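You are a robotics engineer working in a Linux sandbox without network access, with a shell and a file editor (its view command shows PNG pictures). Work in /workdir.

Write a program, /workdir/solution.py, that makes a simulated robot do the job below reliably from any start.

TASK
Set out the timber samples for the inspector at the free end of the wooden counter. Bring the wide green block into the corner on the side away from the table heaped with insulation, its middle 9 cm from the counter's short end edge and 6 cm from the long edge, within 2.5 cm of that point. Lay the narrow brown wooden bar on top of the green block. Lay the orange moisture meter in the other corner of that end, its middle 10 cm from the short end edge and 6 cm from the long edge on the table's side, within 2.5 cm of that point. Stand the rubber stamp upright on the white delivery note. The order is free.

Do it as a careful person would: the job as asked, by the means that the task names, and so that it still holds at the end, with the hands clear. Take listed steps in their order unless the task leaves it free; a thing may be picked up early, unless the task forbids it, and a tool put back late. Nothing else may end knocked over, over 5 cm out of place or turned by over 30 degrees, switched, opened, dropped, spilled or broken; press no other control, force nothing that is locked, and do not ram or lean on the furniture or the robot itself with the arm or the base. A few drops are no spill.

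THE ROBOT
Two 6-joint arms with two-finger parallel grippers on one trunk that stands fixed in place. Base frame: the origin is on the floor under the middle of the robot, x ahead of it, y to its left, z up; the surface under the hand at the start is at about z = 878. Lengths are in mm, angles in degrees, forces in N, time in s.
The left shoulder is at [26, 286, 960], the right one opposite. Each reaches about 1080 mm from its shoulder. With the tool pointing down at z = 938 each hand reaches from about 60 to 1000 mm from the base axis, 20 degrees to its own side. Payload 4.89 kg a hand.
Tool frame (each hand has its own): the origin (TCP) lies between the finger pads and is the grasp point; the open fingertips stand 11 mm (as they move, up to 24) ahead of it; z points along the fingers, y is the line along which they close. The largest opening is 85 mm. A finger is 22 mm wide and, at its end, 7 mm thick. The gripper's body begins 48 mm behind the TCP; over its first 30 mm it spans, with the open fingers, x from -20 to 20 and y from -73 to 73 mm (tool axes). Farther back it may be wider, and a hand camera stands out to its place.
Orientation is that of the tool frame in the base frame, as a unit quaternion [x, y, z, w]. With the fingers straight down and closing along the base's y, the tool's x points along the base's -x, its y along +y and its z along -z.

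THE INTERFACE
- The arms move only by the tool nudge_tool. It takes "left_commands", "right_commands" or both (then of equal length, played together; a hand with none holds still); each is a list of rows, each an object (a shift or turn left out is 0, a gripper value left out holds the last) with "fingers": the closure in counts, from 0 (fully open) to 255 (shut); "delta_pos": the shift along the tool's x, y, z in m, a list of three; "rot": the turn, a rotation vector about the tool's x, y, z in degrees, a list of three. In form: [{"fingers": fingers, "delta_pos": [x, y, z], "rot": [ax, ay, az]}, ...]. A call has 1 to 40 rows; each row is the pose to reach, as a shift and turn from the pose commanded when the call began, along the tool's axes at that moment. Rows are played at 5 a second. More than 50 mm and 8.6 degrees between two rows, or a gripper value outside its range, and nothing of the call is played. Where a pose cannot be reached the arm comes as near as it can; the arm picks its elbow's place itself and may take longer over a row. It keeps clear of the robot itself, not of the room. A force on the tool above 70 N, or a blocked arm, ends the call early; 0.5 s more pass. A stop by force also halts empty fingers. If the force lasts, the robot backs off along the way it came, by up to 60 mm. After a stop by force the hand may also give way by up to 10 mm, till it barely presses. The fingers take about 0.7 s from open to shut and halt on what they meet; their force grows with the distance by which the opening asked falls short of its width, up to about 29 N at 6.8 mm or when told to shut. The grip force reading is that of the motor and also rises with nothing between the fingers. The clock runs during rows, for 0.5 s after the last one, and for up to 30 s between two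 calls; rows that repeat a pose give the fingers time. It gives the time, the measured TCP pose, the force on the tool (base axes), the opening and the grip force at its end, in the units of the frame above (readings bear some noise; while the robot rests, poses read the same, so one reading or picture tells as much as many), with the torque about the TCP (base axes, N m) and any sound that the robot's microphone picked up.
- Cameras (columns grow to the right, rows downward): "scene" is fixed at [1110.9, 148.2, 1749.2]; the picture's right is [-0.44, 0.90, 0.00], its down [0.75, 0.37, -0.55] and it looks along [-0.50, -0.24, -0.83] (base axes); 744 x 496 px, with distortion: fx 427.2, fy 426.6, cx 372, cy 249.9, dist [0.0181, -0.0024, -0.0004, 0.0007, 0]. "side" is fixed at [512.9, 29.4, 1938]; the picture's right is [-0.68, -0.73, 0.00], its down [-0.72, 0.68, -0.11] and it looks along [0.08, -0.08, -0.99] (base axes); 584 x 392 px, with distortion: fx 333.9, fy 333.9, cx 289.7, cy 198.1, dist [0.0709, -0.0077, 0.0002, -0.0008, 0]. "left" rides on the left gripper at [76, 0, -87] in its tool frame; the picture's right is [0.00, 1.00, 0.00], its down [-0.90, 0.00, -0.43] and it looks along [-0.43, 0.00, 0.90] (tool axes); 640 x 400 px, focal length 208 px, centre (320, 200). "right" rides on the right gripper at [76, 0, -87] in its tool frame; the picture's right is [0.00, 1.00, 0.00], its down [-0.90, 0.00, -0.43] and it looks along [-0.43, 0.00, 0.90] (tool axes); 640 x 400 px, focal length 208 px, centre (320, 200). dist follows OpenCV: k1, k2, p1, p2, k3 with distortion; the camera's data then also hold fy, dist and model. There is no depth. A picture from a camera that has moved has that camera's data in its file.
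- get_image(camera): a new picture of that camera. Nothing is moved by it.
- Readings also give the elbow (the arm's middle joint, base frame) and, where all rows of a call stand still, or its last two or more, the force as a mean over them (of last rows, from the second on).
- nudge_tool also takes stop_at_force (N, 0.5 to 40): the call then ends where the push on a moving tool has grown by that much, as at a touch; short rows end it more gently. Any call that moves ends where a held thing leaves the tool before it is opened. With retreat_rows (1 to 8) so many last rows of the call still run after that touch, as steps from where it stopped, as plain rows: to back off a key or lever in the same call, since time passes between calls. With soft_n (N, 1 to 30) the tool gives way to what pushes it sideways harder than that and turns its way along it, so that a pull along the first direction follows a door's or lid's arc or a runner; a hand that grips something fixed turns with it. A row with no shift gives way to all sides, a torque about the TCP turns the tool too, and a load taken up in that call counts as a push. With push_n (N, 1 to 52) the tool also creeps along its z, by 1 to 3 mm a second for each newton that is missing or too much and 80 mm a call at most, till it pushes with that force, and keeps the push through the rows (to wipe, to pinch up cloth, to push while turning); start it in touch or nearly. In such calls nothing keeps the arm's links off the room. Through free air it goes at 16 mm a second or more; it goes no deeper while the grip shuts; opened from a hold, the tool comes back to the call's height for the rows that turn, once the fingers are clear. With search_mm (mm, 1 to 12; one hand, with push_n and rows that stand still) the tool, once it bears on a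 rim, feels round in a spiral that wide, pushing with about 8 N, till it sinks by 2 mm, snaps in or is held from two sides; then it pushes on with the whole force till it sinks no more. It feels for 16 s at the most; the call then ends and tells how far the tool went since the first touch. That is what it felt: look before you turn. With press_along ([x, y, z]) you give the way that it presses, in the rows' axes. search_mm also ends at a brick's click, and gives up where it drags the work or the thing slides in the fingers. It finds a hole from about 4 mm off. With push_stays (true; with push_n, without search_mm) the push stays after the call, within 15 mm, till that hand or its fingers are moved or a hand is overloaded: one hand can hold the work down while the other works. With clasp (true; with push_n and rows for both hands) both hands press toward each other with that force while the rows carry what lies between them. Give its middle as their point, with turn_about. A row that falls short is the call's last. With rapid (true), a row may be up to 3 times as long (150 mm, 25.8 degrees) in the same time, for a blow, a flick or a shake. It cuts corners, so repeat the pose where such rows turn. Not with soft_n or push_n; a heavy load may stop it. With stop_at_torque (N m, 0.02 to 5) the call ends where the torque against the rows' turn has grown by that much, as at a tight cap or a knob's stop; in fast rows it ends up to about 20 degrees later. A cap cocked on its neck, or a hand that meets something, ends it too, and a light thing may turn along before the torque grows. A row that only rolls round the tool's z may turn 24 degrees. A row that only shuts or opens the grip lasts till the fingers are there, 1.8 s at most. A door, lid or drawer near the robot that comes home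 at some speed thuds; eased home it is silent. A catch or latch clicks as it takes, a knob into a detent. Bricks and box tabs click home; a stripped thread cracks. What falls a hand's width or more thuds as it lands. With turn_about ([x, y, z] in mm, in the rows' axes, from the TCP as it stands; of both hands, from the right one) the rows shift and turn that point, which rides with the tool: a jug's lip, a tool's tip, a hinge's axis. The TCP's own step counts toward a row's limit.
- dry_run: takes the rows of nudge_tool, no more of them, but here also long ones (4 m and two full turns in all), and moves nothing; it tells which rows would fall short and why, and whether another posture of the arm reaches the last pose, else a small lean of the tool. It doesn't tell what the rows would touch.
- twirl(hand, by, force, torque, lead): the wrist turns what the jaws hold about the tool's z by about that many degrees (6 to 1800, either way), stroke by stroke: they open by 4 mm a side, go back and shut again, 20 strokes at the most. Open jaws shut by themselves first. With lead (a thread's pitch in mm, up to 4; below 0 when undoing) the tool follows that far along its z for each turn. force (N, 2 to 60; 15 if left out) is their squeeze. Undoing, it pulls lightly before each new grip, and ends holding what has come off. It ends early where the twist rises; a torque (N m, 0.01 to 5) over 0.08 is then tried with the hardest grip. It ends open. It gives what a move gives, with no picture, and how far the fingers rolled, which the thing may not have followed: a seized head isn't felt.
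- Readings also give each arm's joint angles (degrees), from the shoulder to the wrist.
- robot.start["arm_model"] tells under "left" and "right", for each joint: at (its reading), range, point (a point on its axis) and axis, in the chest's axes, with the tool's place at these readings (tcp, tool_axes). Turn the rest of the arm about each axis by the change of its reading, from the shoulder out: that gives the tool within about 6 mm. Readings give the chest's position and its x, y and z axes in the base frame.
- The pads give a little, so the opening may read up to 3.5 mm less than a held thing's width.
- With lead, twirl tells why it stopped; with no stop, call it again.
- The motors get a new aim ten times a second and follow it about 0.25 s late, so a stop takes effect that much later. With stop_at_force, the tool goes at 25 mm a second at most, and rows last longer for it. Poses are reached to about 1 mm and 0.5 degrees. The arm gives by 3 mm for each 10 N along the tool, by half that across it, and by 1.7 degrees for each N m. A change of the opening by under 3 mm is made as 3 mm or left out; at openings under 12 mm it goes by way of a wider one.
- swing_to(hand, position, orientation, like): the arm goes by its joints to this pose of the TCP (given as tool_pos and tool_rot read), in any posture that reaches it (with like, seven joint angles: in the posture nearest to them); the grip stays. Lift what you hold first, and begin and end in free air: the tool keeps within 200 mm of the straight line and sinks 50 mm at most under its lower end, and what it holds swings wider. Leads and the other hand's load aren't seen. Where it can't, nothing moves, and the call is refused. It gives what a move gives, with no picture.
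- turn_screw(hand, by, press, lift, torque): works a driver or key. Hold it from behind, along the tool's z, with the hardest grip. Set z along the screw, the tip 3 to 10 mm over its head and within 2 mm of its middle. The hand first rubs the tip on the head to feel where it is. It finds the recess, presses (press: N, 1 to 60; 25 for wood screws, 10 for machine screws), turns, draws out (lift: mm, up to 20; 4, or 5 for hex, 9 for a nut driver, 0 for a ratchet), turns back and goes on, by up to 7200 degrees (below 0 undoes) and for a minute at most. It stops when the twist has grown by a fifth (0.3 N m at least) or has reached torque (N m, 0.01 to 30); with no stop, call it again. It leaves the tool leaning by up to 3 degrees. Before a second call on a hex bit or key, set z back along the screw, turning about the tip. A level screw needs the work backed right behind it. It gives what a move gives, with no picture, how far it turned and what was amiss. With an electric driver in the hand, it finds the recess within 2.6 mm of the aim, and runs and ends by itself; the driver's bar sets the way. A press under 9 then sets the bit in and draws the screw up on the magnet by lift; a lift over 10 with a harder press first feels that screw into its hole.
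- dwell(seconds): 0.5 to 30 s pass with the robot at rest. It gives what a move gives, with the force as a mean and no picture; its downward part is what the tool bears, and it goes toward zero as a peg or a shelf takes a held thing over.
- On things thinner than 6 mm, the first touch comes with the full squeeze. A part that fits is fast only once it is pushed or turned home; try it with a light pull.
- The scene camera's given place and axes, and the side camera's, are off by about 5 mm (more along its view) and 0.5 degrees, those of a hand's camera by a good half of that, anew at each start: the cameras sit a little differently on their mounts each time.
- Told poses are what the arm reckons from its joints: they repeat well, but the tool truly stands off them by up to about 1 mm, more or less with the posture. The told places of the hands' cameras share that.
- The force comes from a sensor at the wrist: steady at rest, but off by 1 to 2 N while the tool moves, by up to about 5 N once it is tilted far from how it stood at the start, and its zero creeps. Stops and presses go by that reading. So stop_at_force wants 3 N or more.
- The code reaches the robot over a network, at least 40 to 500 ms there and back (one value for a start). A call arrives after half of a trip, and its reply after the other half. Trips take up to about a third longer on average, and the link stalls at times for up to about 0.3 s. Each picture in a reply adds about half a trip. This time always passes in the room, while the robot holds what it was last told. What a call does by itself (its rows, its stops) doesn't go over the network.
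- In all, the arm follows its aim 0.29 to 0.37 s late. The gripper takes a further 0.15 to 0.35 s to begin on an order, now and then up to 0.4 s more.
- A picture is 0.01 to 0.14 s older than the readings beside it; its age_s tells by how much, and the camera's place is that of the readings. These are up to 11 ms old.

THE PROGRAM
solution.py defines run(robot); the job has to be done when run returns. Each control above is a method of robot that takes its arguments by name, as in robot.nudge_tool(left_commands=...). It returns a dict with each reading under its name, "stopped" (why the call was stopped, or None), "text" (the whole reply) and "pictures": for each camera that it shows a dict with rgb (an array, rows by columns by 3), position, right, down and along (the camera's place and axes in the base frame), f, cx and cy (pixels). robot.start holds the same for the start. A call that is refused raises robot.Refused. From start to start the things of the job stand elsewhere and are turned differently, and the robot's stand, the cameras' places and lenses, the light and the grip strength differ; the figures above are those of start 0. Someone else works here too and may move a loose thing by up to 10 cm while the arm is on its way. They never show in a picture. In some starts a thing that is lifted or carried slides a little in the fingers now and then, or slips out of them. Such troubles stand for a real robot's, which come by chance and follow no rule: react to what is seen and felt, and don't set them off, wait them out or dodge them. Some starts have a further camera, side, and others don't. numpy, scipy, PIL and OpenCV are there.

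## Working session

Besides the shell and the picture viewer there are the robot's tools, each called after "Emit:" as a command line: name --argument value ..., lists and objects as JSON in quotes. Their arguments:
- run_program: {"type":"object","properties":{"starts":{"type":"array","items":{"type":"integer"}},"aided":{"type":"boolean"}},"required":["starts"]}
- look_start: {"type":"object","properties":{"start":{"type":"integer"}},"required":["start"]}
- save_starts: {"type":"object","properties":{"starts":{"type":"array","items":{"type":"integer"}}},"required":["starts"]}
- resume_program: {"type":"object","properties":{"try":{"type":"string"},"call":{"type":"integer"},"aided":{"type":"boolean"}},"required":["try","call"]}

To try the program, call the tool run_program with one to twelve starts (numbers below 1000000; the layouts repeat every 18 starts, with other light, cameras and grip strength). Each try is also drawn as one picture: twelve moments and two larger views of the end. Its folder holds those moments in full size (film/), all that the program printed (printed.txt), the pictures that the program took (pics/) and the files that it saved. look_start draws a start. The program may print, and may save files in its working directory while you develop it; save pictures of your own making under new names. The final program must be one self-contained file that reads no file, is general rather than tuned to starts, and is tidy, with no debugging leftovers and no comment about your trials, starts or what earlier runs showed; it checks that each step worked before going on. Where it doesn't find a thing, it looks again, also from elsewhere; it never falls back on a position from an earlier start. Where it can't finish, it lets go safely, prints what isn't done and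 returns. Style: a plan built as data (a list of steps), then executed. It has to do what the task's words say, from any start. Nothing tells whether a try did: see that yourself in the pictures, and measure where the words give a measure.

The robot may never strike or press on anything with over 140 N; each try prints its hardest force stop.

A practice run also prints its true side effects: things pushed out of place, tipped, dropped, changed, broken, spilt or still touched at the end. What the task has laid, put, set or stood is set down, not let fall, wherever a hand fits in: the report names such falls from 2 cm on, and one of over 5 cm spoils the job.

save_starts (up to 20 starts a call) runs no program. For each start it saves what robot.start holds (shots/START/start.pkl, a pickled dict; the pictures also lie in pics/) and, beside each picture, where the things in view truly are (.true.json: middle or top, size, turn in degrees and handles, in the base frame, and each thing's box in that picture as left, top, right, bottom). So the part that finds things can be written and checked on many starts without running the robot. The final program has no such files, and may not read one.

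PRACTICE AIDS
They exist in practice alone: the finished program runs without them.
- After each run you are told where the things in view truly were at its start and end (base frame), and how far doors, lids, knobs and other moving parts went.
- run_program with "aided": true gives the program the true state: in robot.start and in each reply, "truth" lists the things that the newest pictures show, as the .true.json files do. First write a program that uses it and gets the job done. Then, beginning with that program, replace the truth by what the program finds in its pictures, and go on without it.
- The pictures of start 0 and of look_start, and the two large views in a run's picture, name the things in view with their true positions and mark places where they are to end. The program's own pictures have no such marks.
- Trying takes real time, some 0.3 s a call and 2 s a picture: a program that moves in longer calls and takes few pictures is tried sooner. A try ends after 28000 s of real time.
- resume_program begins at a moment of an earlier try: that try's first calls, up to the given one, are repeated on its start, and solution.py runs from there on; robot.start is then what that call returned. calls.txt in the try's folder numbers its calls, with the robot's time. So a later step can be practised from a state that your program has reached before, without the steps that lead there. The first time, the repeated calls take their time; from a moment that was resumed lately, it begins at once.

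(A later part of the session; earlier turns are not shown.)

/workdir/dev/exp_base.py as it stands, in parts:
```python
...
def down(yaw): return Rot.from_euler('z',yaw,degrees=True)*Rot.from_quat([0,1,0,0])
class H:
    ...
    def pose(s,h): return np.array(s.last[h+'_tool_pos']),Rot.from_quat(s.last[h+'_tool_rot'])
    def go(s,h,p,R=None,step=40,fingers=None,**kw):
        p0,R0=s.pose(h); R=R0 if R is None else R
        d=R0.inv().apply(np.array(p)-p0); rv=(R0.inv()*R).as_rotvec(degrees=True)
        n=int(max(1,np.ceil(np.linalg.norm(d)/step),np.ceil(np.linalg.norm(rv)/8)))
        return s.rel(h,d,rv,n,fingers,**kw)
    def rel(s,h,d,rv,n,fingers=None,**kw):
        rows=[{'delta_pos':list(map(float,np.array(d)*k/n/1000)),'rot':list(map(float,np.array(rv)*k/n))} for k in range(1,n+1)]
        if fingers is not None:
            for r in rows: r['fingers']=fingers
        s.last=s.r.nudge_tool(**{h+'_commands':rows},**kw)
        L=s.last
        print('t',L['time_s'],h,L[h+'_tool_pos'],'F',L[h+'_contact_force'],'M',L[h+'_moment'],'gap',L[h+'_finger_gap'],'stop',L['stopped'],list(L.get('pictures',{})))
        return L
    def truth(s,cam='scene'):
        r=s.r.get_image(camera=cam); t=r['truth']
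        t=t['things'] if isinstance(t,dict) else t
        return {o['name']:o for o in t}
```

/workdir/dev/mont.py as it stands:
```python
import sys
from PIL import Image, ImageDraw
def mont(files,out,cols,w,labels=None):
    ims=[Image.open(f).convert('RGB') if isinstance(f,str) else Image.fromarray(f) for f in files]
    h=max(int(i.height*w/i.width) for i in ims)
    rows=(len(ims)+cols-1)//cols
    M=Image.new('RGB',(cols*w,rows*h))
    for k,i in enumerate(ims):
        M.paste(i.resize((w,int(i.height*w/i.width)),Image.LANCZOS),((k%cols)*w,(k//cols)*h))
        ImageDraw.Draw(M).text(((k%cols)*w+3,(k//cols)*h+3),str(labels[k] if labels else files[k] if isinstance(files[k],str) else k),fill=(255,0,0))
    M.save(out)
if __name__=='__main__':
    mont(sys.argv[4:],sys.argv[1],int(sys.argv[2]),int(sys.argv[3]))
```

Emit:
run_program --starts '[3,4]' --aided true

```text
start 3: the program ran to its end; ended at 65 s after 43 calls; force stops 0; side effects: none; picture: runs/003_start3/film.png
truly, at the start (base frame, mm): moisture meter middle [901.0, 172.0, 892.0], turned 0.0 degrees; counter frame middle [637.0, 753.0, 439.0], turned -90.0 degrees; rubber stamp middle [321.0, 142.0, 917.0], turned 72.0 degrees; delivery note middle [670.0, 10.0, 878.0], its own corners [[481.0, 90.0, 878.0], [577.0, -173.0, 878.0], [859.0, -70.0, 878.0], [763.0, 193.0, 878.0]], 100% lying open; treated block middle [613.0, 288.0, 897.0], turned -90.0 degrees; rough cleat middle [827.0, 309.0, 897.0], turned -162.0 degrees; flooring plank middle [450.0, 685.0, 927.0], turned -83.0 degrees; flooring plank middle [460.0, 725.0, 941.0], turned -85.0 degrees; flooring plank middle [440.0, 730.0, 955.0], turned -83.0 degrees; moisture meter power switch middle [901.0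, 131.0, 922.0], turned to -0.0 degrees (shut 0.0, open 50.0)
truly, at the end (base frame, mm): moisture meter middle [901.0, 172.0, 892.0], turned 0.0 degrees; counter frame middle [637.0, 753.0, 439.0], turned -90.0 degrees; rubber stamp middle [321.0, 142.0, 917.0], turned 72.0 degrees; delivery note middle [675.0, -38.0, 878.0], its own corners [[486.0, 43.0, 878.0], [581.0, -220.0, 878.0], [863.0, -119.0, 878.0], [769.0, 145.0, 878.0]], 100% lying open; treated block middle [485.0, 140.0, 897.0], turned -98.0 degrees; rough cleat middle [827.0, 309.0, 897.0], turned -162.0 degrees; moisture meter power switch middle [901.0, 131.0, 922.0], turned to -0.0 degrees (shut 0.0, open 50.0)
truly, parts that move: moisture meter power switch turns from 0 (shut) to 50 (open) degrees: -0 at the start, -0 to -0 on the way, -0 at the end
.04, -0.01] gap 86.7 stop None []
    [('treated block', [497.0, 155.0, 897.0], -90.0, 0, None), ('delivery note', [675.0, -38.0, 878.0], None, None, None), ('moisture meter', [901.0, 172.0, 892.0], 0.0, 0, None), ('moisture meter power switch', [901.0, 131.0, 922.0], None, None, -0.0)]
t 31.7 right [456.7, 113.0, 924.2] F [4.7, 1.9, 9.4] M [-0.16, -0.06, 0.09] gap 88.1 stop None []
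    [('treated block', [475.0, 147.0, 897.0], -90.0, 0, None), ('delivery note', [675.0, -38.0, 878.0], None, None, None), ('moisture meter', [901.0, 172.0, 892.0], 0.0, 0, None), ('moisture meter power switch', [901.0, 131.0, 922.0], None, None, -0.0)]
t 34.0 right [428.1, 111.7, 924.6] F [-1.6, 0.3, 3.1] M [-0.06, -0.07, -0.05] gap 86.0 stop stopped in row 4 (right hand): the held thing left the tool; the commanded pose is now the measured one []
    [('treated block', [475.0, 147.0, 897.0], -90.0, 0, None), ('delivery note', [675.0, -38.0, 878.0], None, None, None), ('moisture meter', [901.0, 172.0, 892.0], 0.0, 0, None)]
t 36.0 right [430.7, 111.4, 923.9] F [4.6, 0.2, 9.1] M [-0.45, -0.1, 0.24] gap 86.5 stop None []
    [('treated block', [485.0, 140.0, 897.0], -98.0, 0, None), ('delivery note', [675.0, -38.0, 878.0], None, None, None), ('moisture meter', [901.0, 172.0, 892.0], 0.0, 0, None)]
t 38.0 right [427.1, 112.7, 1120.1] F [-0.5, 0.3, -1.0] M [-0.03, -0.05, 0.01] gap 85.1 stop None []
t 39.9 right [559.3, -50.4, 1099.2] F [-0.8, 0.0, 0.2] M [0.01, -0.13, 0.0] gap 85.1 stop None []
t 43.5 left [480.1, 170.0, 1130.2] F [5.0, -2.8, 0.1] M [0.15, 0.28, -0.64] gap 85.1 stop None []
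t 46.9 right [559.5, -50.4, 1099.3] F [-1.0, 0.2, -0.3] M [0.0, -0.15, -0.02] gap 85.1 stop None []
t 49.4 right [559.5, -50.3, 1099.3] F [-1.0, 0.3, -0.2] M [-0.01, -0.14, -0.01] gap 42.3 stop None []
t 52.1 right [559.5, -50.3, 1099.3] F [-1.1, 0.2, -0.2] M [0.0, -0.15, -0.01] gap 0.0 stop None []
t 54.4 right [559.5, -50.3, 1099.3] F [-1.1, 0.3, -0.3] M [0.0, -0.16, -0.02] gap 17.9 stop None []
t 56.6 right [559.5, -50.3, 1099.3] F [-0.7, 0.2, -0.4] M [0.0, -0.11, -0.02] gap 34.7 stop None []
t 58.8 right [559.5, -50.3, 1099.3] F [-1.0, 0.4, -0.3] M [-0.02, -0.14, -0.01] gap 52.0 stop None []
t 60.7 right [559.5, -50.3, 1099.3] F [-0.9, 0.3, -0.3] M [-0.01, -0.13, -0.01] gap 68.8 stop None []
t 62.8 right [559.5, -50.3, 1099.3] F [-1.0, 0.2, -0.3] M [0.01, -0.15, -0.02] gap 76.8 stop None []
t 64.5 right [559.5, -50.3, 1099.3] F [-1.1, 0.1, -0.4] M [0.02, -0.17, -0.01] gap 85.1 stop None []

start 4: the program ran to its end; ended at 34 s after 32 calls; force stops 0; side effects: none; picture: runs/003_start4/film.png
truly, at the start (base frame, mm): moisture meter middle [1007.0, -18.0, 892.0], turned 0.0 degrees; counter frame middle [737.0, 603.0, 439.0], turned -90.0 degrees; rubber stamp middle [433.0, -233.0, 917.0], turned 87.0 degrees; delivery note middle [770.0, -140.0, 878.0], its own corners [[581.0, -60.0, 878.0], [677.0, -323.0, 878.0], [959.0, -220.0, 878.0], [863.0, 43.0, 878.0]], 100% lying open; treated block middle [521.0, -102.0, 897.0], turned -90.0 degrees; rough cleat middle [872.0, 160.0, 897.0], turned -21.0 degrees
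truly, at the end (base frame, mm): moisture meter middle [997.0, -18.0, 892.0], turned -1.0 degrees; counter frame middle [737.0, 603.0, 439.0], turned -90.0 degrees; rubber stamp middle [433.0, -233.0, 917.0], turned 87.0 degrees; delivery note middle [759.0, -146.0, 878.0], its own corners [[566.0, -79.0, 878.0], [679.0, -335.0, 878.0], [953.0, -214.0, 878.0], [840.0, 43.0, 878.0]], 100% lying open; treated block middle [521.0, -102.0, 897.0], turned -90.0 degrees; rough cleat middle [872.0, 160.0, 897.0], turned -21.0 degrees; moisture meter power switch middle [997.0, -58.0, 922.0], turned to -0.0 degrees (shut 0.0, open 50.0); flooring plank middle [540.0, 580.0, 955.0], turned -83.0 degrees; flooring plank middle [560.0, 575.0, 941.0], turned -85.0 degrees; flooring plank middle [550.0, 535.0, 927.0], turned -83.0 degrees; flooring plank middle [510.0, 880.0, 899.0], turned -87.0 degrees; flooring plank middle [490.0, 900.0, 913.0], turned -87.0 degrees; flooring plank middle [500.0, 895.0, 885.0], turned -87.0 degrees
truly, parts that move: moisture meter power switch turns from 0 (shut) to 50 (open) degrees: -0 at the start, -0 to -0 on the way, -0 at the end
as much as was asked; the commanded pose now lies on the row's line, as far along as the tool got []
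    [('treated block', [521.0, -102.0, 897.0], -90.0, 0, None), ('delivery note', [759.0, -146.0, 878.0], None, None, None), ('moisture meter', [997.0, -18.0, 892.0], -1.0, 0, None), ('moisture meter power switch', [997.0, -58.0, 922.0], None, None, -0.0)]
t 28.2 right [867.9, -24.9, 899.1] F [0.1, -1.3, 0.5] M [0.14, -0.11, 0.08] gap 0.0 stop stopped in row 2 (right hand): the force on the tool changed by as much as was asked; the commanded pose now lies on the row's line, as far along as the tool got []
    [('treated block', [521.0, -102.0, 897.0], -90.0, 0, None), ('delivery note', [759.0, -146.0, 878.0], None, None, None), ('moisture meter', [997.0, -18.0, 892.0], -1.0, 0, None), ('moisture meter power switch', [997.0, -58.0, 922.0], None, None, -0.0)]
t 30.1 right [890.1, -24.7, 899.2] F [-0.2, -2.0, 0.5] M [0.2, -0.08, 0.12] gap 0.0 stop stopped in row 2 (right hand): the force on the tool changed by as much as was asked; the commanded pose now lies on the row's line, as far along as the tool got []
    [('treated block', [521.0, -102.0, 897.0], -90.0, 0, None), ('delivery note', [759.0, -146.0, 878.0], None, None, None), ('moisture meter', [997.0, -18.0, 892.0], -1.0, 0, None), ('moisture meter power switch', [997.0, -58.0, 922.0], None, None, -0.0)]
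t 31.5 right [898.1, -24.7, 899.2] F [0.0, -1.3, -0.1] M [0.17, -0.11, 0.08] gap 0.0 stop stopped in row 2 (right hand): the force on the tool changed by as much as was asked; the commanded pose now lies on the row's line, as far along as the tool got []
    [('treated block', [521.0, -102.0, 897.0], -90.0, 0, None), ('delivery note', [759.0, -146.0, 878.0], None, None, None), ('moisture meter', [997.0, -18.0, 892.0], -1.0, 0, None), ('moisture meter power switch', [997.0, -58.0, 922.0], None, None, -0.0)]
t 32.8 right [905.1, -24.0, 899.2] F [0.5, -1.5, 0.1] M [0.16, -0.07, 0.1] gap 0.0 stop stopped in row 2 (right hand): the force on the tool changed by as much as was asked; the commanded pose now lies on the row's line, as far along as the tool got []
    [('treated block', [521.0, -102.0, 897.0], -90.0, 0, None), ('delivery note', [759.0, -146.0, 878.0], None, None, None), ('moisture meter', [997.0, -18.0, 892.0], -1.0, 0, None), ('moisture meter power switch', [997.0, -58.0, 922.0], None, None, -0.0)]
t 34.2 right [853.5, -24.3, 998.2] F [0.1, -0.8, -1.1] M [0.15, -0.05, 0.06] gap 0.0 stop None []
```

```bash
cd /workdir; for r in runs/003* runs/004*; do echo $r; sed -e 's/; the commanded.*//' -e 's/treated block/B/;s/delivery note/N/;s/moisture meter/M/g;s/, None//g' $r/printed.txt | cut -c1-220; done
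```

```text
runs/003_start3
    [('B', [613.0, 288.0, 897.0], -90.0, 0), ('N', [670.0, 10.0, 878.0]), ('M', [901.0, 172.0, 892.0], 0.0, 0), ('M power switch', [901.0, 131.0, 922.0], -0.0)]
t 2.2 left [499.3, 600.0, 1200.5] F [0.6, -0.3, 0.3] M [0.04, 0.08, 0.0] gap 85.1 stop None []
t 4.7 right [617.1, 202.5, 1098.9] F [-0.8, -0.3, 0.0] M [0.05, -0.13, -0.01] gap 85.1 stop None []
t 6.6 right [631.8, 267.6, 944.2] F [-0.4, 0.0, 0.3] M [-0.01, -0.05, 0.03] gap 85.1 stop None []
t 8.7 right [632.8, 268.2, 926.4] F [-1.2, -0.1, 1.2] M [-0.02, -0.12, 0.02] gap 85.1 stop stopped in row 6 (right hand): the force on the tool changed by as much as was asked
t 10.2 right [632.8, 268.3, 926.2] F [0.0, 1.7, 10.3] M [-0.17, -0.04, 0.02] gap 85.6 stop None []
t 13.0 right [633.5, 220.6, 925.6] F [-0.1, 5.6, 10.1] M [0.28, 0.07, -0.05] gap 86.5 stop None []
    [('B', [614.0, 244.0, 897.0], -90.0, 0), ('N', [670.0, 10.0, 878.0]), ('M', [901.0, 172.0, 892.0], 0.0, 0), ('M power switch', [901.0, 131.0, 922.0], -0.0)]
t 15.2 right [634.1, 189.6, 925.9] F [0.1, 3.9, 8.9] M [0.21, -0.03, 0.0] gap 86.0 stop None []
    [('B', [614.0, 214.0, 897.0], -90.0, 0), ('N', [672.0, -11.0, 878.0]), ('M', [901.0, 172.0, 892.0], 0.0, 0), ('M power switch', [901.0, 131.0, 922.0], -0.0)]
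t 17.4 right [634.0, 160.2, 926.0] F [1.1, 5.7, 10.3] M [0.1, 0.12, -0.04] gap 86.5 stop None []
    [('B', [615.0, 185.0, 897.0], -90.0, 0), ('N', [675.0, -38.0, 878.0]), ('M', [901.0, 172.0, 892.0], 0.0, 0), ('M power switch', [901.0, 131.0, 922.0], -0.0)]
t 19.2 right [634.2, 176.9, 926.1] F [-0.4, -3.4, 10.1] M [-0.07, -0.02, 0.03] gap 86.0 stop None []
    [('B', [615.0, 199.0, 897.0], -90.0, 0), ('N', [675.0, -38.0, 878.0]), ('M', [901.0, 172.0, 892.0], 0.0, 0), ('M power switch', [901.0, 131.0, 922.0], -0.0)]
t 21.1 right [633.9, 178.0, 925.6] F [-0.6, 0.2, 9.1] M [0.07, -0.04, -0.24] gap 86.5 stop None []
    [('B', [615.0, 199.0, 897.0], -90.0, 0), ('N', [675.0, -38.0, 878.0]), ('M', [901.0, 172.0, 892.0], 0.0, 0), ('M power switch', [901.0, 131.0, 922.0], -0.0)]
t 24.6 right [575.0, 156.4, 925.8] F [2.5, 1.7, 9.2] M [0.03, 0.13, -0.02] gap 86.5 stop None []
    [('B', [556.0, 177.0, 897.0], -90.0, 0), ('N', [675.0, -38.0, 878.0]), ('M', [901.0, 172.0, 892.0], 0.0, 0), ('M power switch', [901.0, 131.0, 922.0], -0.0)]
t 28.2 right [516.3, 134.6, 925.6] F [4.6, 1.9, 9.4] M [-0.04, -0.04, -0.01] gap 86.7 stop None []
    [('B', [497.0, 155.0, 897.0], -90.0, 0), ('N', [675.0, -38.0, 878.0]), ('M', [901.0, 172.0, 892.0], 0.0, 0), ('M power switch', [901.0, 131.0, 922.0], -0.0)]
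t 31.7 right [456.7, 113.0, 924.2] F [4.7, 1.9, 9.4] M [-0.16, -0.06, 0.09] gap 88.1 stop None []
    [('B', [475.0, 147.0, 897.0], -90.0, 0), ('N', [675.0, -38.0, 878.0]), ('M', [901.0, 172.0, 892.0], 0.0, 0), ('M power switch', [901.0, 131.0, 922.0], -0.0)]
t 34.0 right [428.1, 111.7, 924.6] F [-1.6, 0.3, 3.1] M [-0.06, -0.07, -0.05] gap 86.0 stop stopped in row 4 (right hand): the held thing left the tool
    [('B', [475.0, 147.0, 897.0], -90.0, 0), ('N', [675.0, -38.0, 878.0]), ('M', [901.0, 172.0, 892.0], 0.0, 0)]
t 36.0 right [430.7, 111.4, 923.9] F [4.6, 0.2, 9.1] M [-0.45, -0.1, 0.24] gap 86.5 stop None []
    [('B', [485.0, 140.0, 897.0], -98.0, 0), ('N', [675.0, -38.0, 878.0]), ('M', [901.0, 172.0, 892.0], 0.0, 0)]
t 38.0 right [427.1, 112.7, 1120.1] F [-0.5, 0.3, -1.0] M [-0.03, -0.05, 0.01] gap 85.1 stop None []
t 39.9 right [559.3, -50.4, 1099.2] F [-0.8, 0.0, 0.2] M [0.01, -0.13, 0.0] gap 85.1 stop None []
t 43.5 left [480.1, 170.0, 1130.2] F [5.0, -2.8, 0.1] M [0.15, 0.28, -0.64] gap 85.1 stop None []
t 46.9 right [559.5, -50.4, 1099.3] F [-1.0, 0.2, -0.3] M [0.0, -0.15, -0.02] gap 85.1 stop None []
t 49.4 right [559.5, -50.3, 1099.3] F [-1.0, 0.3, -0.2] M [-0.01, -0.14, -0.01] gap 42.3 stop None []
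t 52.1 right [559.5, -50.3, 1099.3] F [-1.1, 0.2, -0.2] M [0.0, -0.15, -0.01] gap 0.0 stop None []
t 54.4 right [559.5, -50.3, 1099.3] F [-1.1, 0.3, -0.3] M [0.0, -0.16, -0.02] gap 17.9 stop None []
t 56.6 right [559.5, -50.3, 1099.3] F [-0.7, 0.2, -0.4] M [0.0, -0.11, -0.02] gap 34.7 stop None []
t 58.8 right [559.5, -50.3, 1099.3] F [-1.0, 0.4, -0.3] M [-0.02, -0.14, -0.01] gap 52.0 stop None []
t 60.7 right [559.5, -50.3, 1099.3] F [-0.9, 0.3, -0.3] M [-0.01, -0.13, -0.01] gap 68.8 stop None []
t 62.8 right [559.5, -50.3, 1099.3] F [-1.0, 0.2, -0.3] M [0.01, -0.15, -0.02] gap 76.8 stop None []
t 64.5 right [559.5, -50.3, 1099.3] F [-1.1, 0.1, -0.4] M [0.02, -0.17, -0.01] gap 85.1 stop None []
runs/003_start4
    [('B', [521.0, -102.0, 897.0], -90.0, 0), ('N', [770.0, -140.0, 878.0]), ('M', [1007.0, -18.0, 892.0], 0.0, 0)]
t 3.5 left [499.5, 599.9, 1200.5] F [-0.1, -0.1, -0.3] M [0.01, -0.03, 0.0] gap 85.2 stop None []
t 7.2 right [700.0, -200.5, 1099.7] F [-0.4, -1.3, -0.9] M [0.17, -0.12, 0.11] gap 0.0 stop None []
t 9.9 right [993.2, -25.7, 975.5] F [-0.6, -1.4, -0.4] M [0.17, -0.11, 0.09] gap 0.0 stop None []
[13.9, 64.8, 0.0, 30.3, 132.4, 84.2, -97.4]
t 13.2 right [993.7, -26.8, 926.9] F [-0.3, -1.0, 0.5] M [0.13, -0.05, 0.1] gap 0.0 stop stopped in row 12 (right hand): the force on the tool changed by as much as was asked
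    [('B', [521.0, -102.0, 897.0], -90.0, 0), ('N', [770.0, -140.0, 878.0]), ('M', [1007.0, -17.0, 892.0], 0.0, 0), ('M power switch', [1007.0, -58.0, 921.0], -0.0)]
t 15.0 right [969.9, -26.4, 926.8] F [3.9, -1.7, 5.5] M [0.21, -0.13, 0.09] gap 0.0 stop None []
    [('B', [521.0, -102.0, 897.0], -90.0, 0), ('N', [770.0, -140.0, 878.0]), ('M', [997.0, -17.0, 892.0], 0.0, 0), ('M power switch', [997.0, -58.0, 922.0], -0.0)]
t 16.9 right [943.2, -26.4, 924.3] F [-0.1, -1.5, -0.4] M [0.2, -0.02, 0.14] gap 0.0 stop None []
    [('B', [521.0, -102.0, 897.0], -90.0, 0), ('N', [770.0, -140.0, 878.0]), ('M', [997.0, -17.0, 897.0], 0.0, 10), ('M power switch', [992.0, -58.0, 926.0], -0.0)]
t 18.7 right [918.9, -26.1, 910.1] F [0.0, -1.1, -0.8] M [0.17, -0.06, 0.09] gap 0.0 stop None []
    [('B', [521.0, -102.0, 897.0], -90.0, 0), ('N', [770.0, -140.0, 878.0]), ('M', [997.0, -18.0, 892.0], -1.0, 0), ('M power switch', [997.0, -58.0, 922.0], -0.0)]
t 20.5 right [894.6, -26.2, 899.0] F [3.4, -0.8, 4.5] M [0.21, -0.19, 0.07] gap 0.0 stop None []
    [('B', [521.0, -102.0, 897.0], -90.0, 0), ('N', [770.0, -140.0, 878.0]), ('M', [997.0, -18.0, 892.0], -1.0, 0), ('M power switch', [997.0, -58.0, 922.0], -0.0)]
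t 22.3 right [869.3, -26.0, 899.1] F [3.7, -1.7, 5.2] M [0.22, -0.18, 0.1] gap 0.0 stop None []
    [('B', [521.0, -102.0, 897.0], -90.0, 0), ('N', [764.0, -144.0, 878.0]), ('M', [997.0, -18.0, 892.0], -1.0, 0), ('M power switch', [997.0, -58.0, 922.0], -0.0)]
t 24.1 right [844.5, -26.1, 899.2] F [3.8, -1.3, 4.8] M [0.23, -0.18, 0.13] gap 0.0 stop None []
    [('B', [521.0, -102.0, 897.0], -90.0, 0), ('N', [754.0, -148.0, 886.0]), ('M', [997.0, -18.0, 892.0], -1.0, 0), ('M power switch', [997.0, -58.0, 922.0], -0.0)]
t 25.6 right [853.1, -25.1, 899.3] F [0.9, -1.2, 0.9] M [0.19, -0.07, 0.12] gap 0.0 stop stopped in row 2 (right hand): the force on the tool changed by as much as was asked
    [('B', [521.0, -102.0, 897.0], -90.0, 0), ('N', [757.0, -147.0, 883.0]), ('M', [997.0, -18.0, 892.0], -1.0, 0), ('M power switch', [997.0, -58.0, 922.0], -0.0)]
t 27.0 right [864.6, -25.2, 899.3] F [-0.1, -1.3, 0.0] M [0.18, -0.12, 0.08] gap 0.0 stop stopped in row 2 (right hand): the force on the tool changed by as much as was asked
    [('B', [521.0, -102.0, 897.0], -90.0, 0), ('N', [759.0, -146.0, 878.0]), ('M', [997.0, -18.0, 892.0], -1.0, 0), ('M power switch', [997.0, -58.0, 922.0], -0.0)]
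t 28.2 right [867.9, -24.9, 899.1] F [0.1, -1.3, 0.5] M [0.14, -0.11, 0.08] gap 0.0 stop stopped in row 2 (right hand): the force on the tool changed by as much as was asked
    [('B', [521.0, -102.0, 897.0], -90.0, 0), ('N', [759.0, -146.0, 878.0]), ('M', [997.0, -18.0, 892.0], -1.0, 0), ('M power switch', [997.0, -58.0, 922.0], -0.0)]
t 30.1 right [890.1, -24.7, 899.2] F [-0.2, -2.0, 0.5] M [0.2, -0.08, 0.12] gap 0.0 stop stopped in row 2 (right hand): the force on the tool changed by as much as was asked
    [('B', [521.0, -102.0, 897.0], -90.0, 0), ('N', [759.0, -146.0, 878.0]), ('M', [997.0, -18.0, 892.0], -1.0, 0), ('M power switch', [997.0, -58.0, 922.0], -0.0)]
t 31.5 right [898.1, -24.7, 899.2] F [0.0, -1.3, -0.1] M [0.17, -0.11, 0.08] gap 0.0 stop stopped in row 2 (right hand): the force on the tool changed by as much as was asked
    [('B', [521.0, -102.0, 897.0], -90.0, 0), ('N', [759.0, -146.0, 878.0]), ('M', [997.0, -18.0, 892.0], -1.0, 0), ('M power switch', [997.0, -58.0, 922.0], -0.0)]
t 32.8 right [905.1, -24.0, 899.2] F [0.5, -1.5, 0.1] M [0.16, -0.07, 0.1] gap 0.0 stop stopped in row 2 (right hand): the force on the tool changed by as much as was asked
    [('B', [521.0, -102.0, 897.0], -90.0, 0), ('N', [759.0, -146.0, 878.0]), ('M', [997.0, -18.0, 892.0], -1.0, 0), ('M power switch', [997.0, -58.0, 922.0], -0.0)]
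t 34.2 right [853.5, -24.3, 998.2] F [0.1, -0.8, -1.1] M [0.15, -0.05, 0.06] gap 0.0 stop None []
runs/004*sed: can't read runs/004*/printed.txt: No such file or directory
```

```bash
cd /workdir
ls runs/003_start3/pics/*left.png; python3 dev/mont.py dev/m1.png 2 800 $(ls runs/003_start3/pics/*left.png | tail -4)
python3 - <<'E'
s=open('dev/exp_base.py').read()
s+='''
def show(t):
    print('   ',[(k[:5],t[k]['centre'],t[k].get('yaw'),t[k].get('tilt')) for k in('treated block','delivery note') if k in t])
    return t
def drag(h,hand,d,turn=0,N=10,guard=25):
    p,R=h.pose(hand)
    n=int(max(1,np.linalg.norm(d)/10,abs(turn)/4))
    h.rel(hand,R.inv().apply([d[0],d[1],0]),R.inv().apply([0,0,turn]),n,push_n=N,stop_at_force=guard)
    return show(h.truth())
def push(h,d,gap,dist,z=905):
    b=np.array(h.truth()['treated block']['centre']); d=np.array([d[0],d[1],0.])
    half=44.5 if d[0] else 80
    p=b-d*(half+11+10); p[2]=1000
    q,_=h.pose('right'); h.go('right',[q[0],q[1],1000])
    h.go('right',p,down(0 if d[0] else 90),fingers=int((85-gap)*3)); p[2]=z
    h.go('right',p,step=5,stop_at_force=5)
    for k in range(dist//15):
        p+=d*15; h.go('right',p,step=5,stop_at_force=20); show(h.truth())
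    h.go('right',p-d*8)
def run(robot):
    h=H(robot); t=show(h.truth())
    b=np.array(t['treated block']['centre'])
    h.go('left',[500,600,1200])
    h.go('right',[b[0],b[1],1100],down(0))
    h.go('right',[b[0],b[1],945],down(0))
    h.go('right',[b[0],b[1],915],step=5,stop_at_force=5)
    for N in (20,10,5):
        h.rel('right',[0,0,0],[0,0,0],4,push_n=N)
        drag(h,'right',[0,-40],N=N);drag(h,'right',[0,40],N=N)
    push(h,(1,0),70,int(350+190-b[0]+15))
    push(h,(-1,0),70,120)
    push(h,(0,-1),55,60)
    h.rel('right',[0,0,-200],[0,0,0],5)
'''
open('solution.py','w').write(s)
E
```

```text
runs/003_start3/pics/000_left.png
runs/003_start3/pics/034_left.png
runs/003_start3/pics/036_left.png
runs/003_start3/pics/039_left.png
runs/003_start3/pics/041_left.png
```

View /workdir/dev/m1.png

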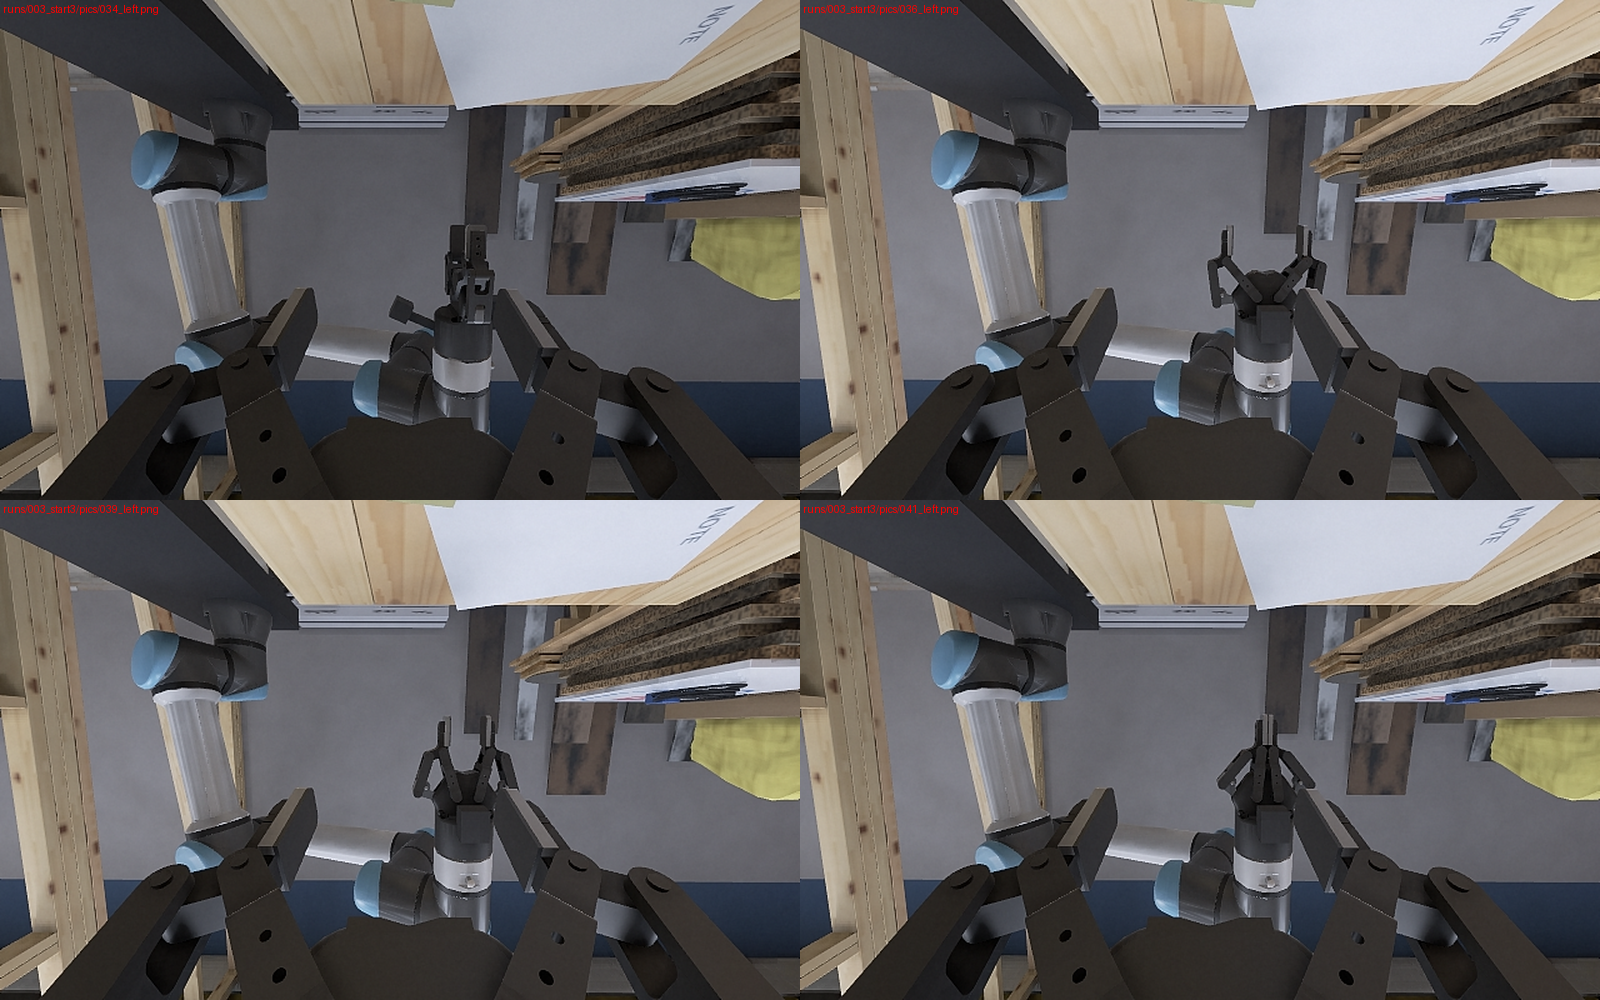

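Emit:
run_program --starts '[9]' --aided true

```text
start 9: the program ran to its end; ended at 120 s after 82 calls; force stops 0; side effects: none; picture: runs/004_start9/film.png
truly, at the start (base frame, mm): moisture meter middle [911.0, 274.0, 892.0], turned 0.0 degrees; counter frame middle [687.0, 753.0, 439.0], turned -90.0 degrees; rubber stamp middle [471.0, -152.0, 917.0], turned -68.0 degrees; delivery note middle [720.0, 10.0, 878.0], its own corners [[531.0, 90.0, 878.0], [627.0, -173.0, 878.0], [909.0, -70.0, 878.0], [813.0, 193.0, 878.0]], 100% lying open; treated block middle [389.0, 41.0, 897.0], turned -90.0 degrees; rough cleat middle [833.0, 317.0, 897.0], turned -83.0 degrees
truly, at the end (base frame, mm): moisture meter middle [911.0, 274.0, 892.0], turned 0.0 degrees; counter frame middle [687.0, 753.0, 439.0], turned -90.0 degrees; rubber stamp middle [471.0, -152.0, 917.0], turned -68.0 degrees; delivery note middle [760.0, -1.0, 878.0], its own corners [[590.0, 113.0, 878.0], [635.0, -164.0, 878.0], [931.0, -116.0, 878.0], [886.0, 161.0, 878.0]], 100% lying open; treated block middle [435.0, 50.0, 897.0], turned -90.0 degrees; rough cleat middle [833.0, 317.0, 897.0], turned -83.0 degrees; flooring plank middle [490.0, 730.0, 955.0], turned -83.0 degrees; flooring plank middle [500.0, 685.0, 927.0], turned -83.0 degrees; flooring plank middle [510.0, 725.0, 941.0], turned -85.0 degrees
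truly, parts that move: moisture meter power switch turns from 0 (shut) to 50 (open) degrees: -0 at the start, -0 to -0 on the way, -0 at the end
right [565.3, 99.5, 904.4] F [1.8, 0.1, 0.3] M [-0.07, 0.03, 0.02] gap 70.4 stop None []
    [('treat', [510.0, 101.0, 897.0], -90.0, 0), ('deliv', [760.0, -1.0, 878.0], None, None)]
t 85.8 right [550.5, 100.3, 905.6] F [2.0, 0.1, 0.3] M [0.0, 0.05, -0.02] gap 70.4 stop None []
    [('treat', [495.0, 101.0, 897.0], -90.0, 0), ('deliv', [760.0, -1.0, 878.0], None, None)]
t 88.3 right [535.1, 99.8, 904.7] F [1.0, 0.1, -0.2] M [-0.02, -0.02, 0.01] gap 70.4 stop None []
    [('treat', [480.0, 101.0, 897.0], -90.0, 0), ('deliv', [760.0, -1.0, 878.0], None, None)]
t 90.5 right [521.0, 100.0, 904.7] F [1.7, 0.1, 1.3] M [-0.03, 0.01, 0.04] gap 70.4 stop None []
    [('treat', [465.0, 101.0, 897.0], -90.0, 0), ('deliv', [760.0, -1.0, 878.0], None, None)]
t 92.8 right [505.1, 99.7, 905.2] F [2.1, 0.2, 0.2] M [-0.05, 0.07, 0.02] gap 70.4 stop None []
    [('treat', [450.0, 101.0, 897.0], -90.0, 0), ('deliv', [760.0, -1.0, 878.0], None, None)]
t 95.0 right [491.1, 100.6, 905.2] F [2.0, -0.8, 0.5] M [0.08, 0.04, 0.02] gap 70.4 stop None []
    [('treat', [436.0, 101.0, 897.0], -90.0, 0), ('deliv', [760.0, -1.0, 878.0], None, None)]
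t 96.8 right [497.5, 99.8, 904.9] F [0.2, 0.3, 0.0] M [-0.04, 0.05, 0.0] gap 70.4 stop None []
t 98.9 right [497.7, 99.4, 1000.4] F [-0.2, 0.1, -0.8] M [-0.02, -0.01, 0.01] gap 70.4 stop None []
t 102.4 right [435.7, 202.2, 999.1] F [0.4, -0.1, 0.2] M [0.04, 0.05, 0.0] gap 55.3 stop None []
t 107.2 right [436.2, 202.6, 905.1] F [0.2, 0.5, 0.5] M [-0.07, 0.04, 0.02] gap 55.3 stop None []
t 109.0 right [435.7, 186.9, 905.1] F [-0.3, 1.9, -0.2] M [-0.09, -0.01, 0.02] gap 55.3 stop None []
    [('treat', [435.0, 96.0, 897.0], -90.0, 0), ('deliv', [760.0, -1.0, 878.0], None, None)]
t 111.3 right [436.3, 172.0, 905.0] F [0.4, 2.1, -0.4] M [0.0, 0.07, 0.02] gap 55.3 stop None []
    [('treat', [435.0, 81.0, 897.0], -90.0, 0), ('deliv', [760.0, -1.0, 878.0], None, None)]
t 113.6 right [435.9, 157.7, 904.9] F [-0.4, 2.6, 0.7] M [-0.1, -0.02, 0.02] gap 55.3 stop None []
    [('treat', [435.0, 67.0, 897.0], -90.0, 0), ('deliv', [760.0, -1.0, 878.0], None, None)]
t 115.8 right [436.1, 141.0, 904.8] F [-0.1, 2.1, -0.5] M [-0.1, -0.05, -0.02] gap 55.3 stop None []
    [('treat', [435.0, 50.0, 897.0], -90.0, 0), ('deliv', [760.0, -1.0, 878.0], None, None)]
t 117.6 right [435.6, 150.2, 905.0] F [-0.4, -0.2, -0.5] M [0.02, -0.06, -0.01] gap 55.3 stop None []
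t 119.6 right [435.5, 150.4, 1105.3] F [0.1, -0.3, -0.4] M [0.04, 0.04, -0.02] gap 55.3 stop None []
```

```bash
cd /workdir; for r in runs/004*; do echo $r; sed -e 's/; the commanded.*//' -e 's/ M \[[^]]*\]//' $r/printed.txt | cut -c1-180 | paste -s -d' ' | sed 's/ t /\nt /g' | sed "s/, ('deliv', \[720.0, 10.0, 878.0\], None, None)//"; done
```

```text
runs/004_start9
    [('treat', [389.0, 41.0, 897.0], -90.0, 0)]
t 3.3 left [499.5, 600.1, 1200.2] F [0.1, 0.3, -0.1] gap 85.2 stop None []
t 5.9 right [389.0, 41.2, 1099.9] F [-0.1, -0.2, -0.1] gap 85.2 stop None []
t 7.7 right [388.2, 41.2, 944.2] F [0.1, 0.1, 0.0] gap 85.2 stop None []
t 9.8 right [389.0, 41.2, 926.5] F [0.4, 0.0, 1.3] gap 85.2 stop stopped in row 6 (right hand): the force on the tool changed by as much as was asked
t 11.6 right [389.0, 41.2, 926.4] F [-4.6, -0.9, 19.2] gap 85.7 stop None []
t 14.2 right [390.5, 3.3, 925.4] F [-0.5, 4.0, 20.0] gap 86.9 stop None []     [('treat', [390.0, 8.0, 897.0], -90.0, 0)]
t 17.3 right [390.1, 38.9, 925.7] F [-1.1, -9.0, 21.4] gap 86.9 stop None []     [('treat', [390.0, 38.0, 897.0], -90.0, 0)]
t 19.8 right [390.1, 39.4, 926.0] F [0.5, -6.1, 10.7] gap 86.4 stop None []
t 21.1 right [390.2, 38.1, 926.6] F [-0.2, -0.9, 1.6] gap 85.2 stop stopped in row 2 (right hand): the held thing left the tool     [('treat', [390.0, 38.0, 897.0], -90.0, 0)]
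t 24.3 right [390.6, 78.0, 925.9] F [-0.9, -4.7, 12.2] gap 86.4 stop None []     [('treat', [390.0, 74.0, 897.0], -90.0, 0)]
t 26.8 right [390.6, 78.0, 926.2] F [-0.2, -1.4, 4.1] gap 86.0 stop None []
t 29.4 right [390.0, 39.6, 926.6] F [-0.7, 3.3, 4.7] gap 85.7 stop None []     [('treat', [390.0, 74.0, 897.0], -90.0, 0)]
t 32.6 right [390.0, 77.8, 926.1] F [-0.1, -3.0, 5.9] gap 86.0 stop None []     [('treat', [390.0, 99.0, 897.0], -90.0, 0)]
t 35.1 right [389.7, 78.4, 998.5] F [0.2, 0.4, -0.6] gap 85.2 stop None []
t 37.2 right [324.8, 98.7, 1000.2] F [0.6, 0.3, -0.3] gap 70.4 stop None []
t 42.2 right [324.7, 99.3, 904.7] F [0.5, -0.1, 0.3] gap 70.4 stop None []
t 43.9 right [339.2, 99.0, 905.1] F [-1.7, 0.2, 0.0] gap 70.4 stop None []     [('treat', [395.0, 99.0, 897.0], -90.0, 0)]
t 46.2 right [354.2, 98.6, 904.8] F [-2.4, 0.4, 1.0] gap 70.4 stop None []     [('treat', [410.0, 99.0, 897.0], -90.0, 0)]
t 48.5 right [369.6, 99.3, 905.0] F [-2.0, -0.2, 0.3] gap 70.4 stop None []     [('treat', [425.0, 100.0, 897.0], -90.0, 0)]
t 50.7 right [384.7, 98.8, 904.9] F [-1.0, 0.5, 0.5] gap 70.4 stop None []     [('treat', [440.0, 100.0, 897.0], -90.0, 0)]
t 52.9 right [399.7, 98.8, 905.2] F [-1.7, 0.3, 0.9] gap 70.4 stop None []     [('treat', [455.0, 100.0, 897.0], -90.0, 0)]
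t 55.1 right [414.7, 99.3, 904.8] F [-1.4, 0.4, 0.6] gap 70.4 stop None []     [('treat', [470.0, 100.0, 897.0], -90.0, 0)]
t 57.3 right [429.1, 98.8, 905.3] F [-2.5, 0.0, 0.8] gap 70.4 stop None []     [('treat', [485.0, 100.0, 897.0], -90.0, 0)]
t 59.7 right [444.6, 99.4, 904.8] F [-2.0, 0.3, 0.0] gap 70.4 stop None []     [('treat', [500.0, 100.0, 897.0], -90.0, 0), ('deliv', [729.0, 8.0, 878.0], None, None)]
t 61.8 right [459.6, 98.4, 904.8] F [-1.8, 0.9, 1.3] gap 70.4 stop None []     [('treat', [515.0, 100.0, 897.0], -90.0, 0), ('deliv', [740.0, 5.0, 878.0], None, None)]
t 63.9 right [474.2, 99.4, 905.4] F [-1.9, 0.1, 0.4] gap 70.4 stop None []     [('treat', [530.0, 100.0, 897.0], -90.0, 0), ('deliv', [750.0, 2.0, 878.0], None, None)]
t 66.4 right [489.2, 98.7, 904.5] F [-1.5, 0.2, 0.3] gap 70.4 stop None []     [('treat', [545.0, 100.0, 897.0], -90.0, 0), ('deliv', [760.0, -2.0, 878.0], None, None)]
t 68.3 right [481.8, 99.1, 905.6] F [-0.1, 0.2, 0.1] gap 70.4 stop None []
t 70.4 right [481.9, 98.8, 999.8] F [0.2, 0.0, -0.5] gap 70.4 stop None []
t 72.1 right [610.6, 100.6, 999.9] F [-0.8, 0.0, 0.0] gap 70.4 stop None []
t 77.0 right [611.3, 100.0, 904.8] F [-0.1, 0.2, 0.6] gap 70.4 stop None []
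t 78.8 right [595.6, 100.2, 905.2] F [1.4, 0.0, 0.3] gap 70.4 stop None []     [('treat', [540.0, 101.0, 897.0], -90.0, 0), ('deliv', [760.0, -1.0, 878.0], None, None)]
t 81.2 right [580.8, 100.1, 905.2] F [1.7, 0.4, 0.1] gap 70.4 stop None []     [('treat', [525.0, 101.0, 897.0], -90.0, 0), ('deliv', [760.0, -1.0, 878.0], None, None)]
t 83.7 right [565.3, 99.5, 904.4] F [1.8, 0.1, 0.3] gap 70.4 stop None []     [('treat', [510.0, 101.0, 897.0], -90.0, 0), ('deliv', [760.0, -1.0, 878.0], None, None)]
t 85.8 right [550.5, 100.3, 905.6] F [2.0, 0.1, 0.3] gap 70.4 stop None []     [('treat', [495.0, 101.0, 897.0], -90.0, 0), ('deliv', [760.0, -1.0, 878.0], None, None)]
t 88.3 right [535.1, 99.8, 904.7] F [1.0, 0.1, -0.2] gap 70.4 stop None []     [('treat', [480.0, 101.0, 897.0], -90.0, 0), ('deliv', [760.0, -1.0, 878.0], None, None)]
t 90.5 right [521.0, 100.0, 904.7] F [1.7, 0.1, 1.3] gap 70.4 stop None []     [('treat', [465.0, 101.0, 897.0], -90.0, 0), ('deliv', [760.0, -1.0, 878.0], None, None)]
t 92.8 right [505.1, 99.7, 905.2] F [2.1, 0.2, 0.2] gap 70.4 stop None []     [('treat', [450.0, 101.0, 897.0], -90.0, 0), ('deliv', [760.0, -1.0, 878.0], None, None)]
t 95.0 right [491.1, 100.6, 905.2] F [2.0, -0.8, 0.5] gap 70.4 stop None []     [('treat', [436.0, 101.0, 897.0], -90.0, 0), ('deliv', [760.0, -1.0, 878.0], None, None)]
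t 96.8 right [497.5, 99.8, 904.9] F [0.2, 0.3, 0.0] gap 70.4 stop None []
t 98.9 right [497.7, 99.4, 1000.4] F [-0.2, 0.1, -0.8] gap 70.4 stop None []
t 102.4 right [435.7, 202.2, 999.1] F [0.4, -0.1, 0.2] gap 55.3 stop None []
t 107.2 right [436.2, 202.6, 905.1] F [0.2, 0.5, 0.5] gap 55.3 stop None []
t 109.0 right [435.7, 186.9, 905.1] F [-0.3, 1.9, -0.2] gap 55.3 stop None []     [('treat', [435.0, 96.0, 897.0], -90.0, 0), ('deliv', [760.0, -1.0, 878.0], None, None)]
t 111.3 right [436.3, 172.0, 905.0] F [0.4, 2.1, -0.4] gap 55.3 stop None []     [('treat', [435.0, 81.0, 897.0], -90.0, 0), ('deliv', [760.0, -1.0, 878.0], None, None)]
t 113.6 right [435.9, 157.7, 904.9] F [-0.4, 2.6, 0.7] gap 55.3 stop None []     [('treat', [435.0, 67.0, 897.0], -90.0, 0), ('deliv', [760.0, -1.0, 878.0], None, None)]
t 115.8 right [436.1, 141.0, 904.8] F [-0.1, 2.1, -0.5] gap 55.3 stop None []     [('treat', [435.0, 50.0, 897.0], -90.0, 0), ('deliv', [760.0, -1.0, 878.0], None, None)]
t 117.6 right [435.6, 150.2, 905.0] F [-0.4, -0.2, -0.5] gap 55.3 stop None []
t 119.6 right [435.5, 150.4, 1105.3] F [0.1, -0.3, -0.4] gap 55.3 stop None []
```

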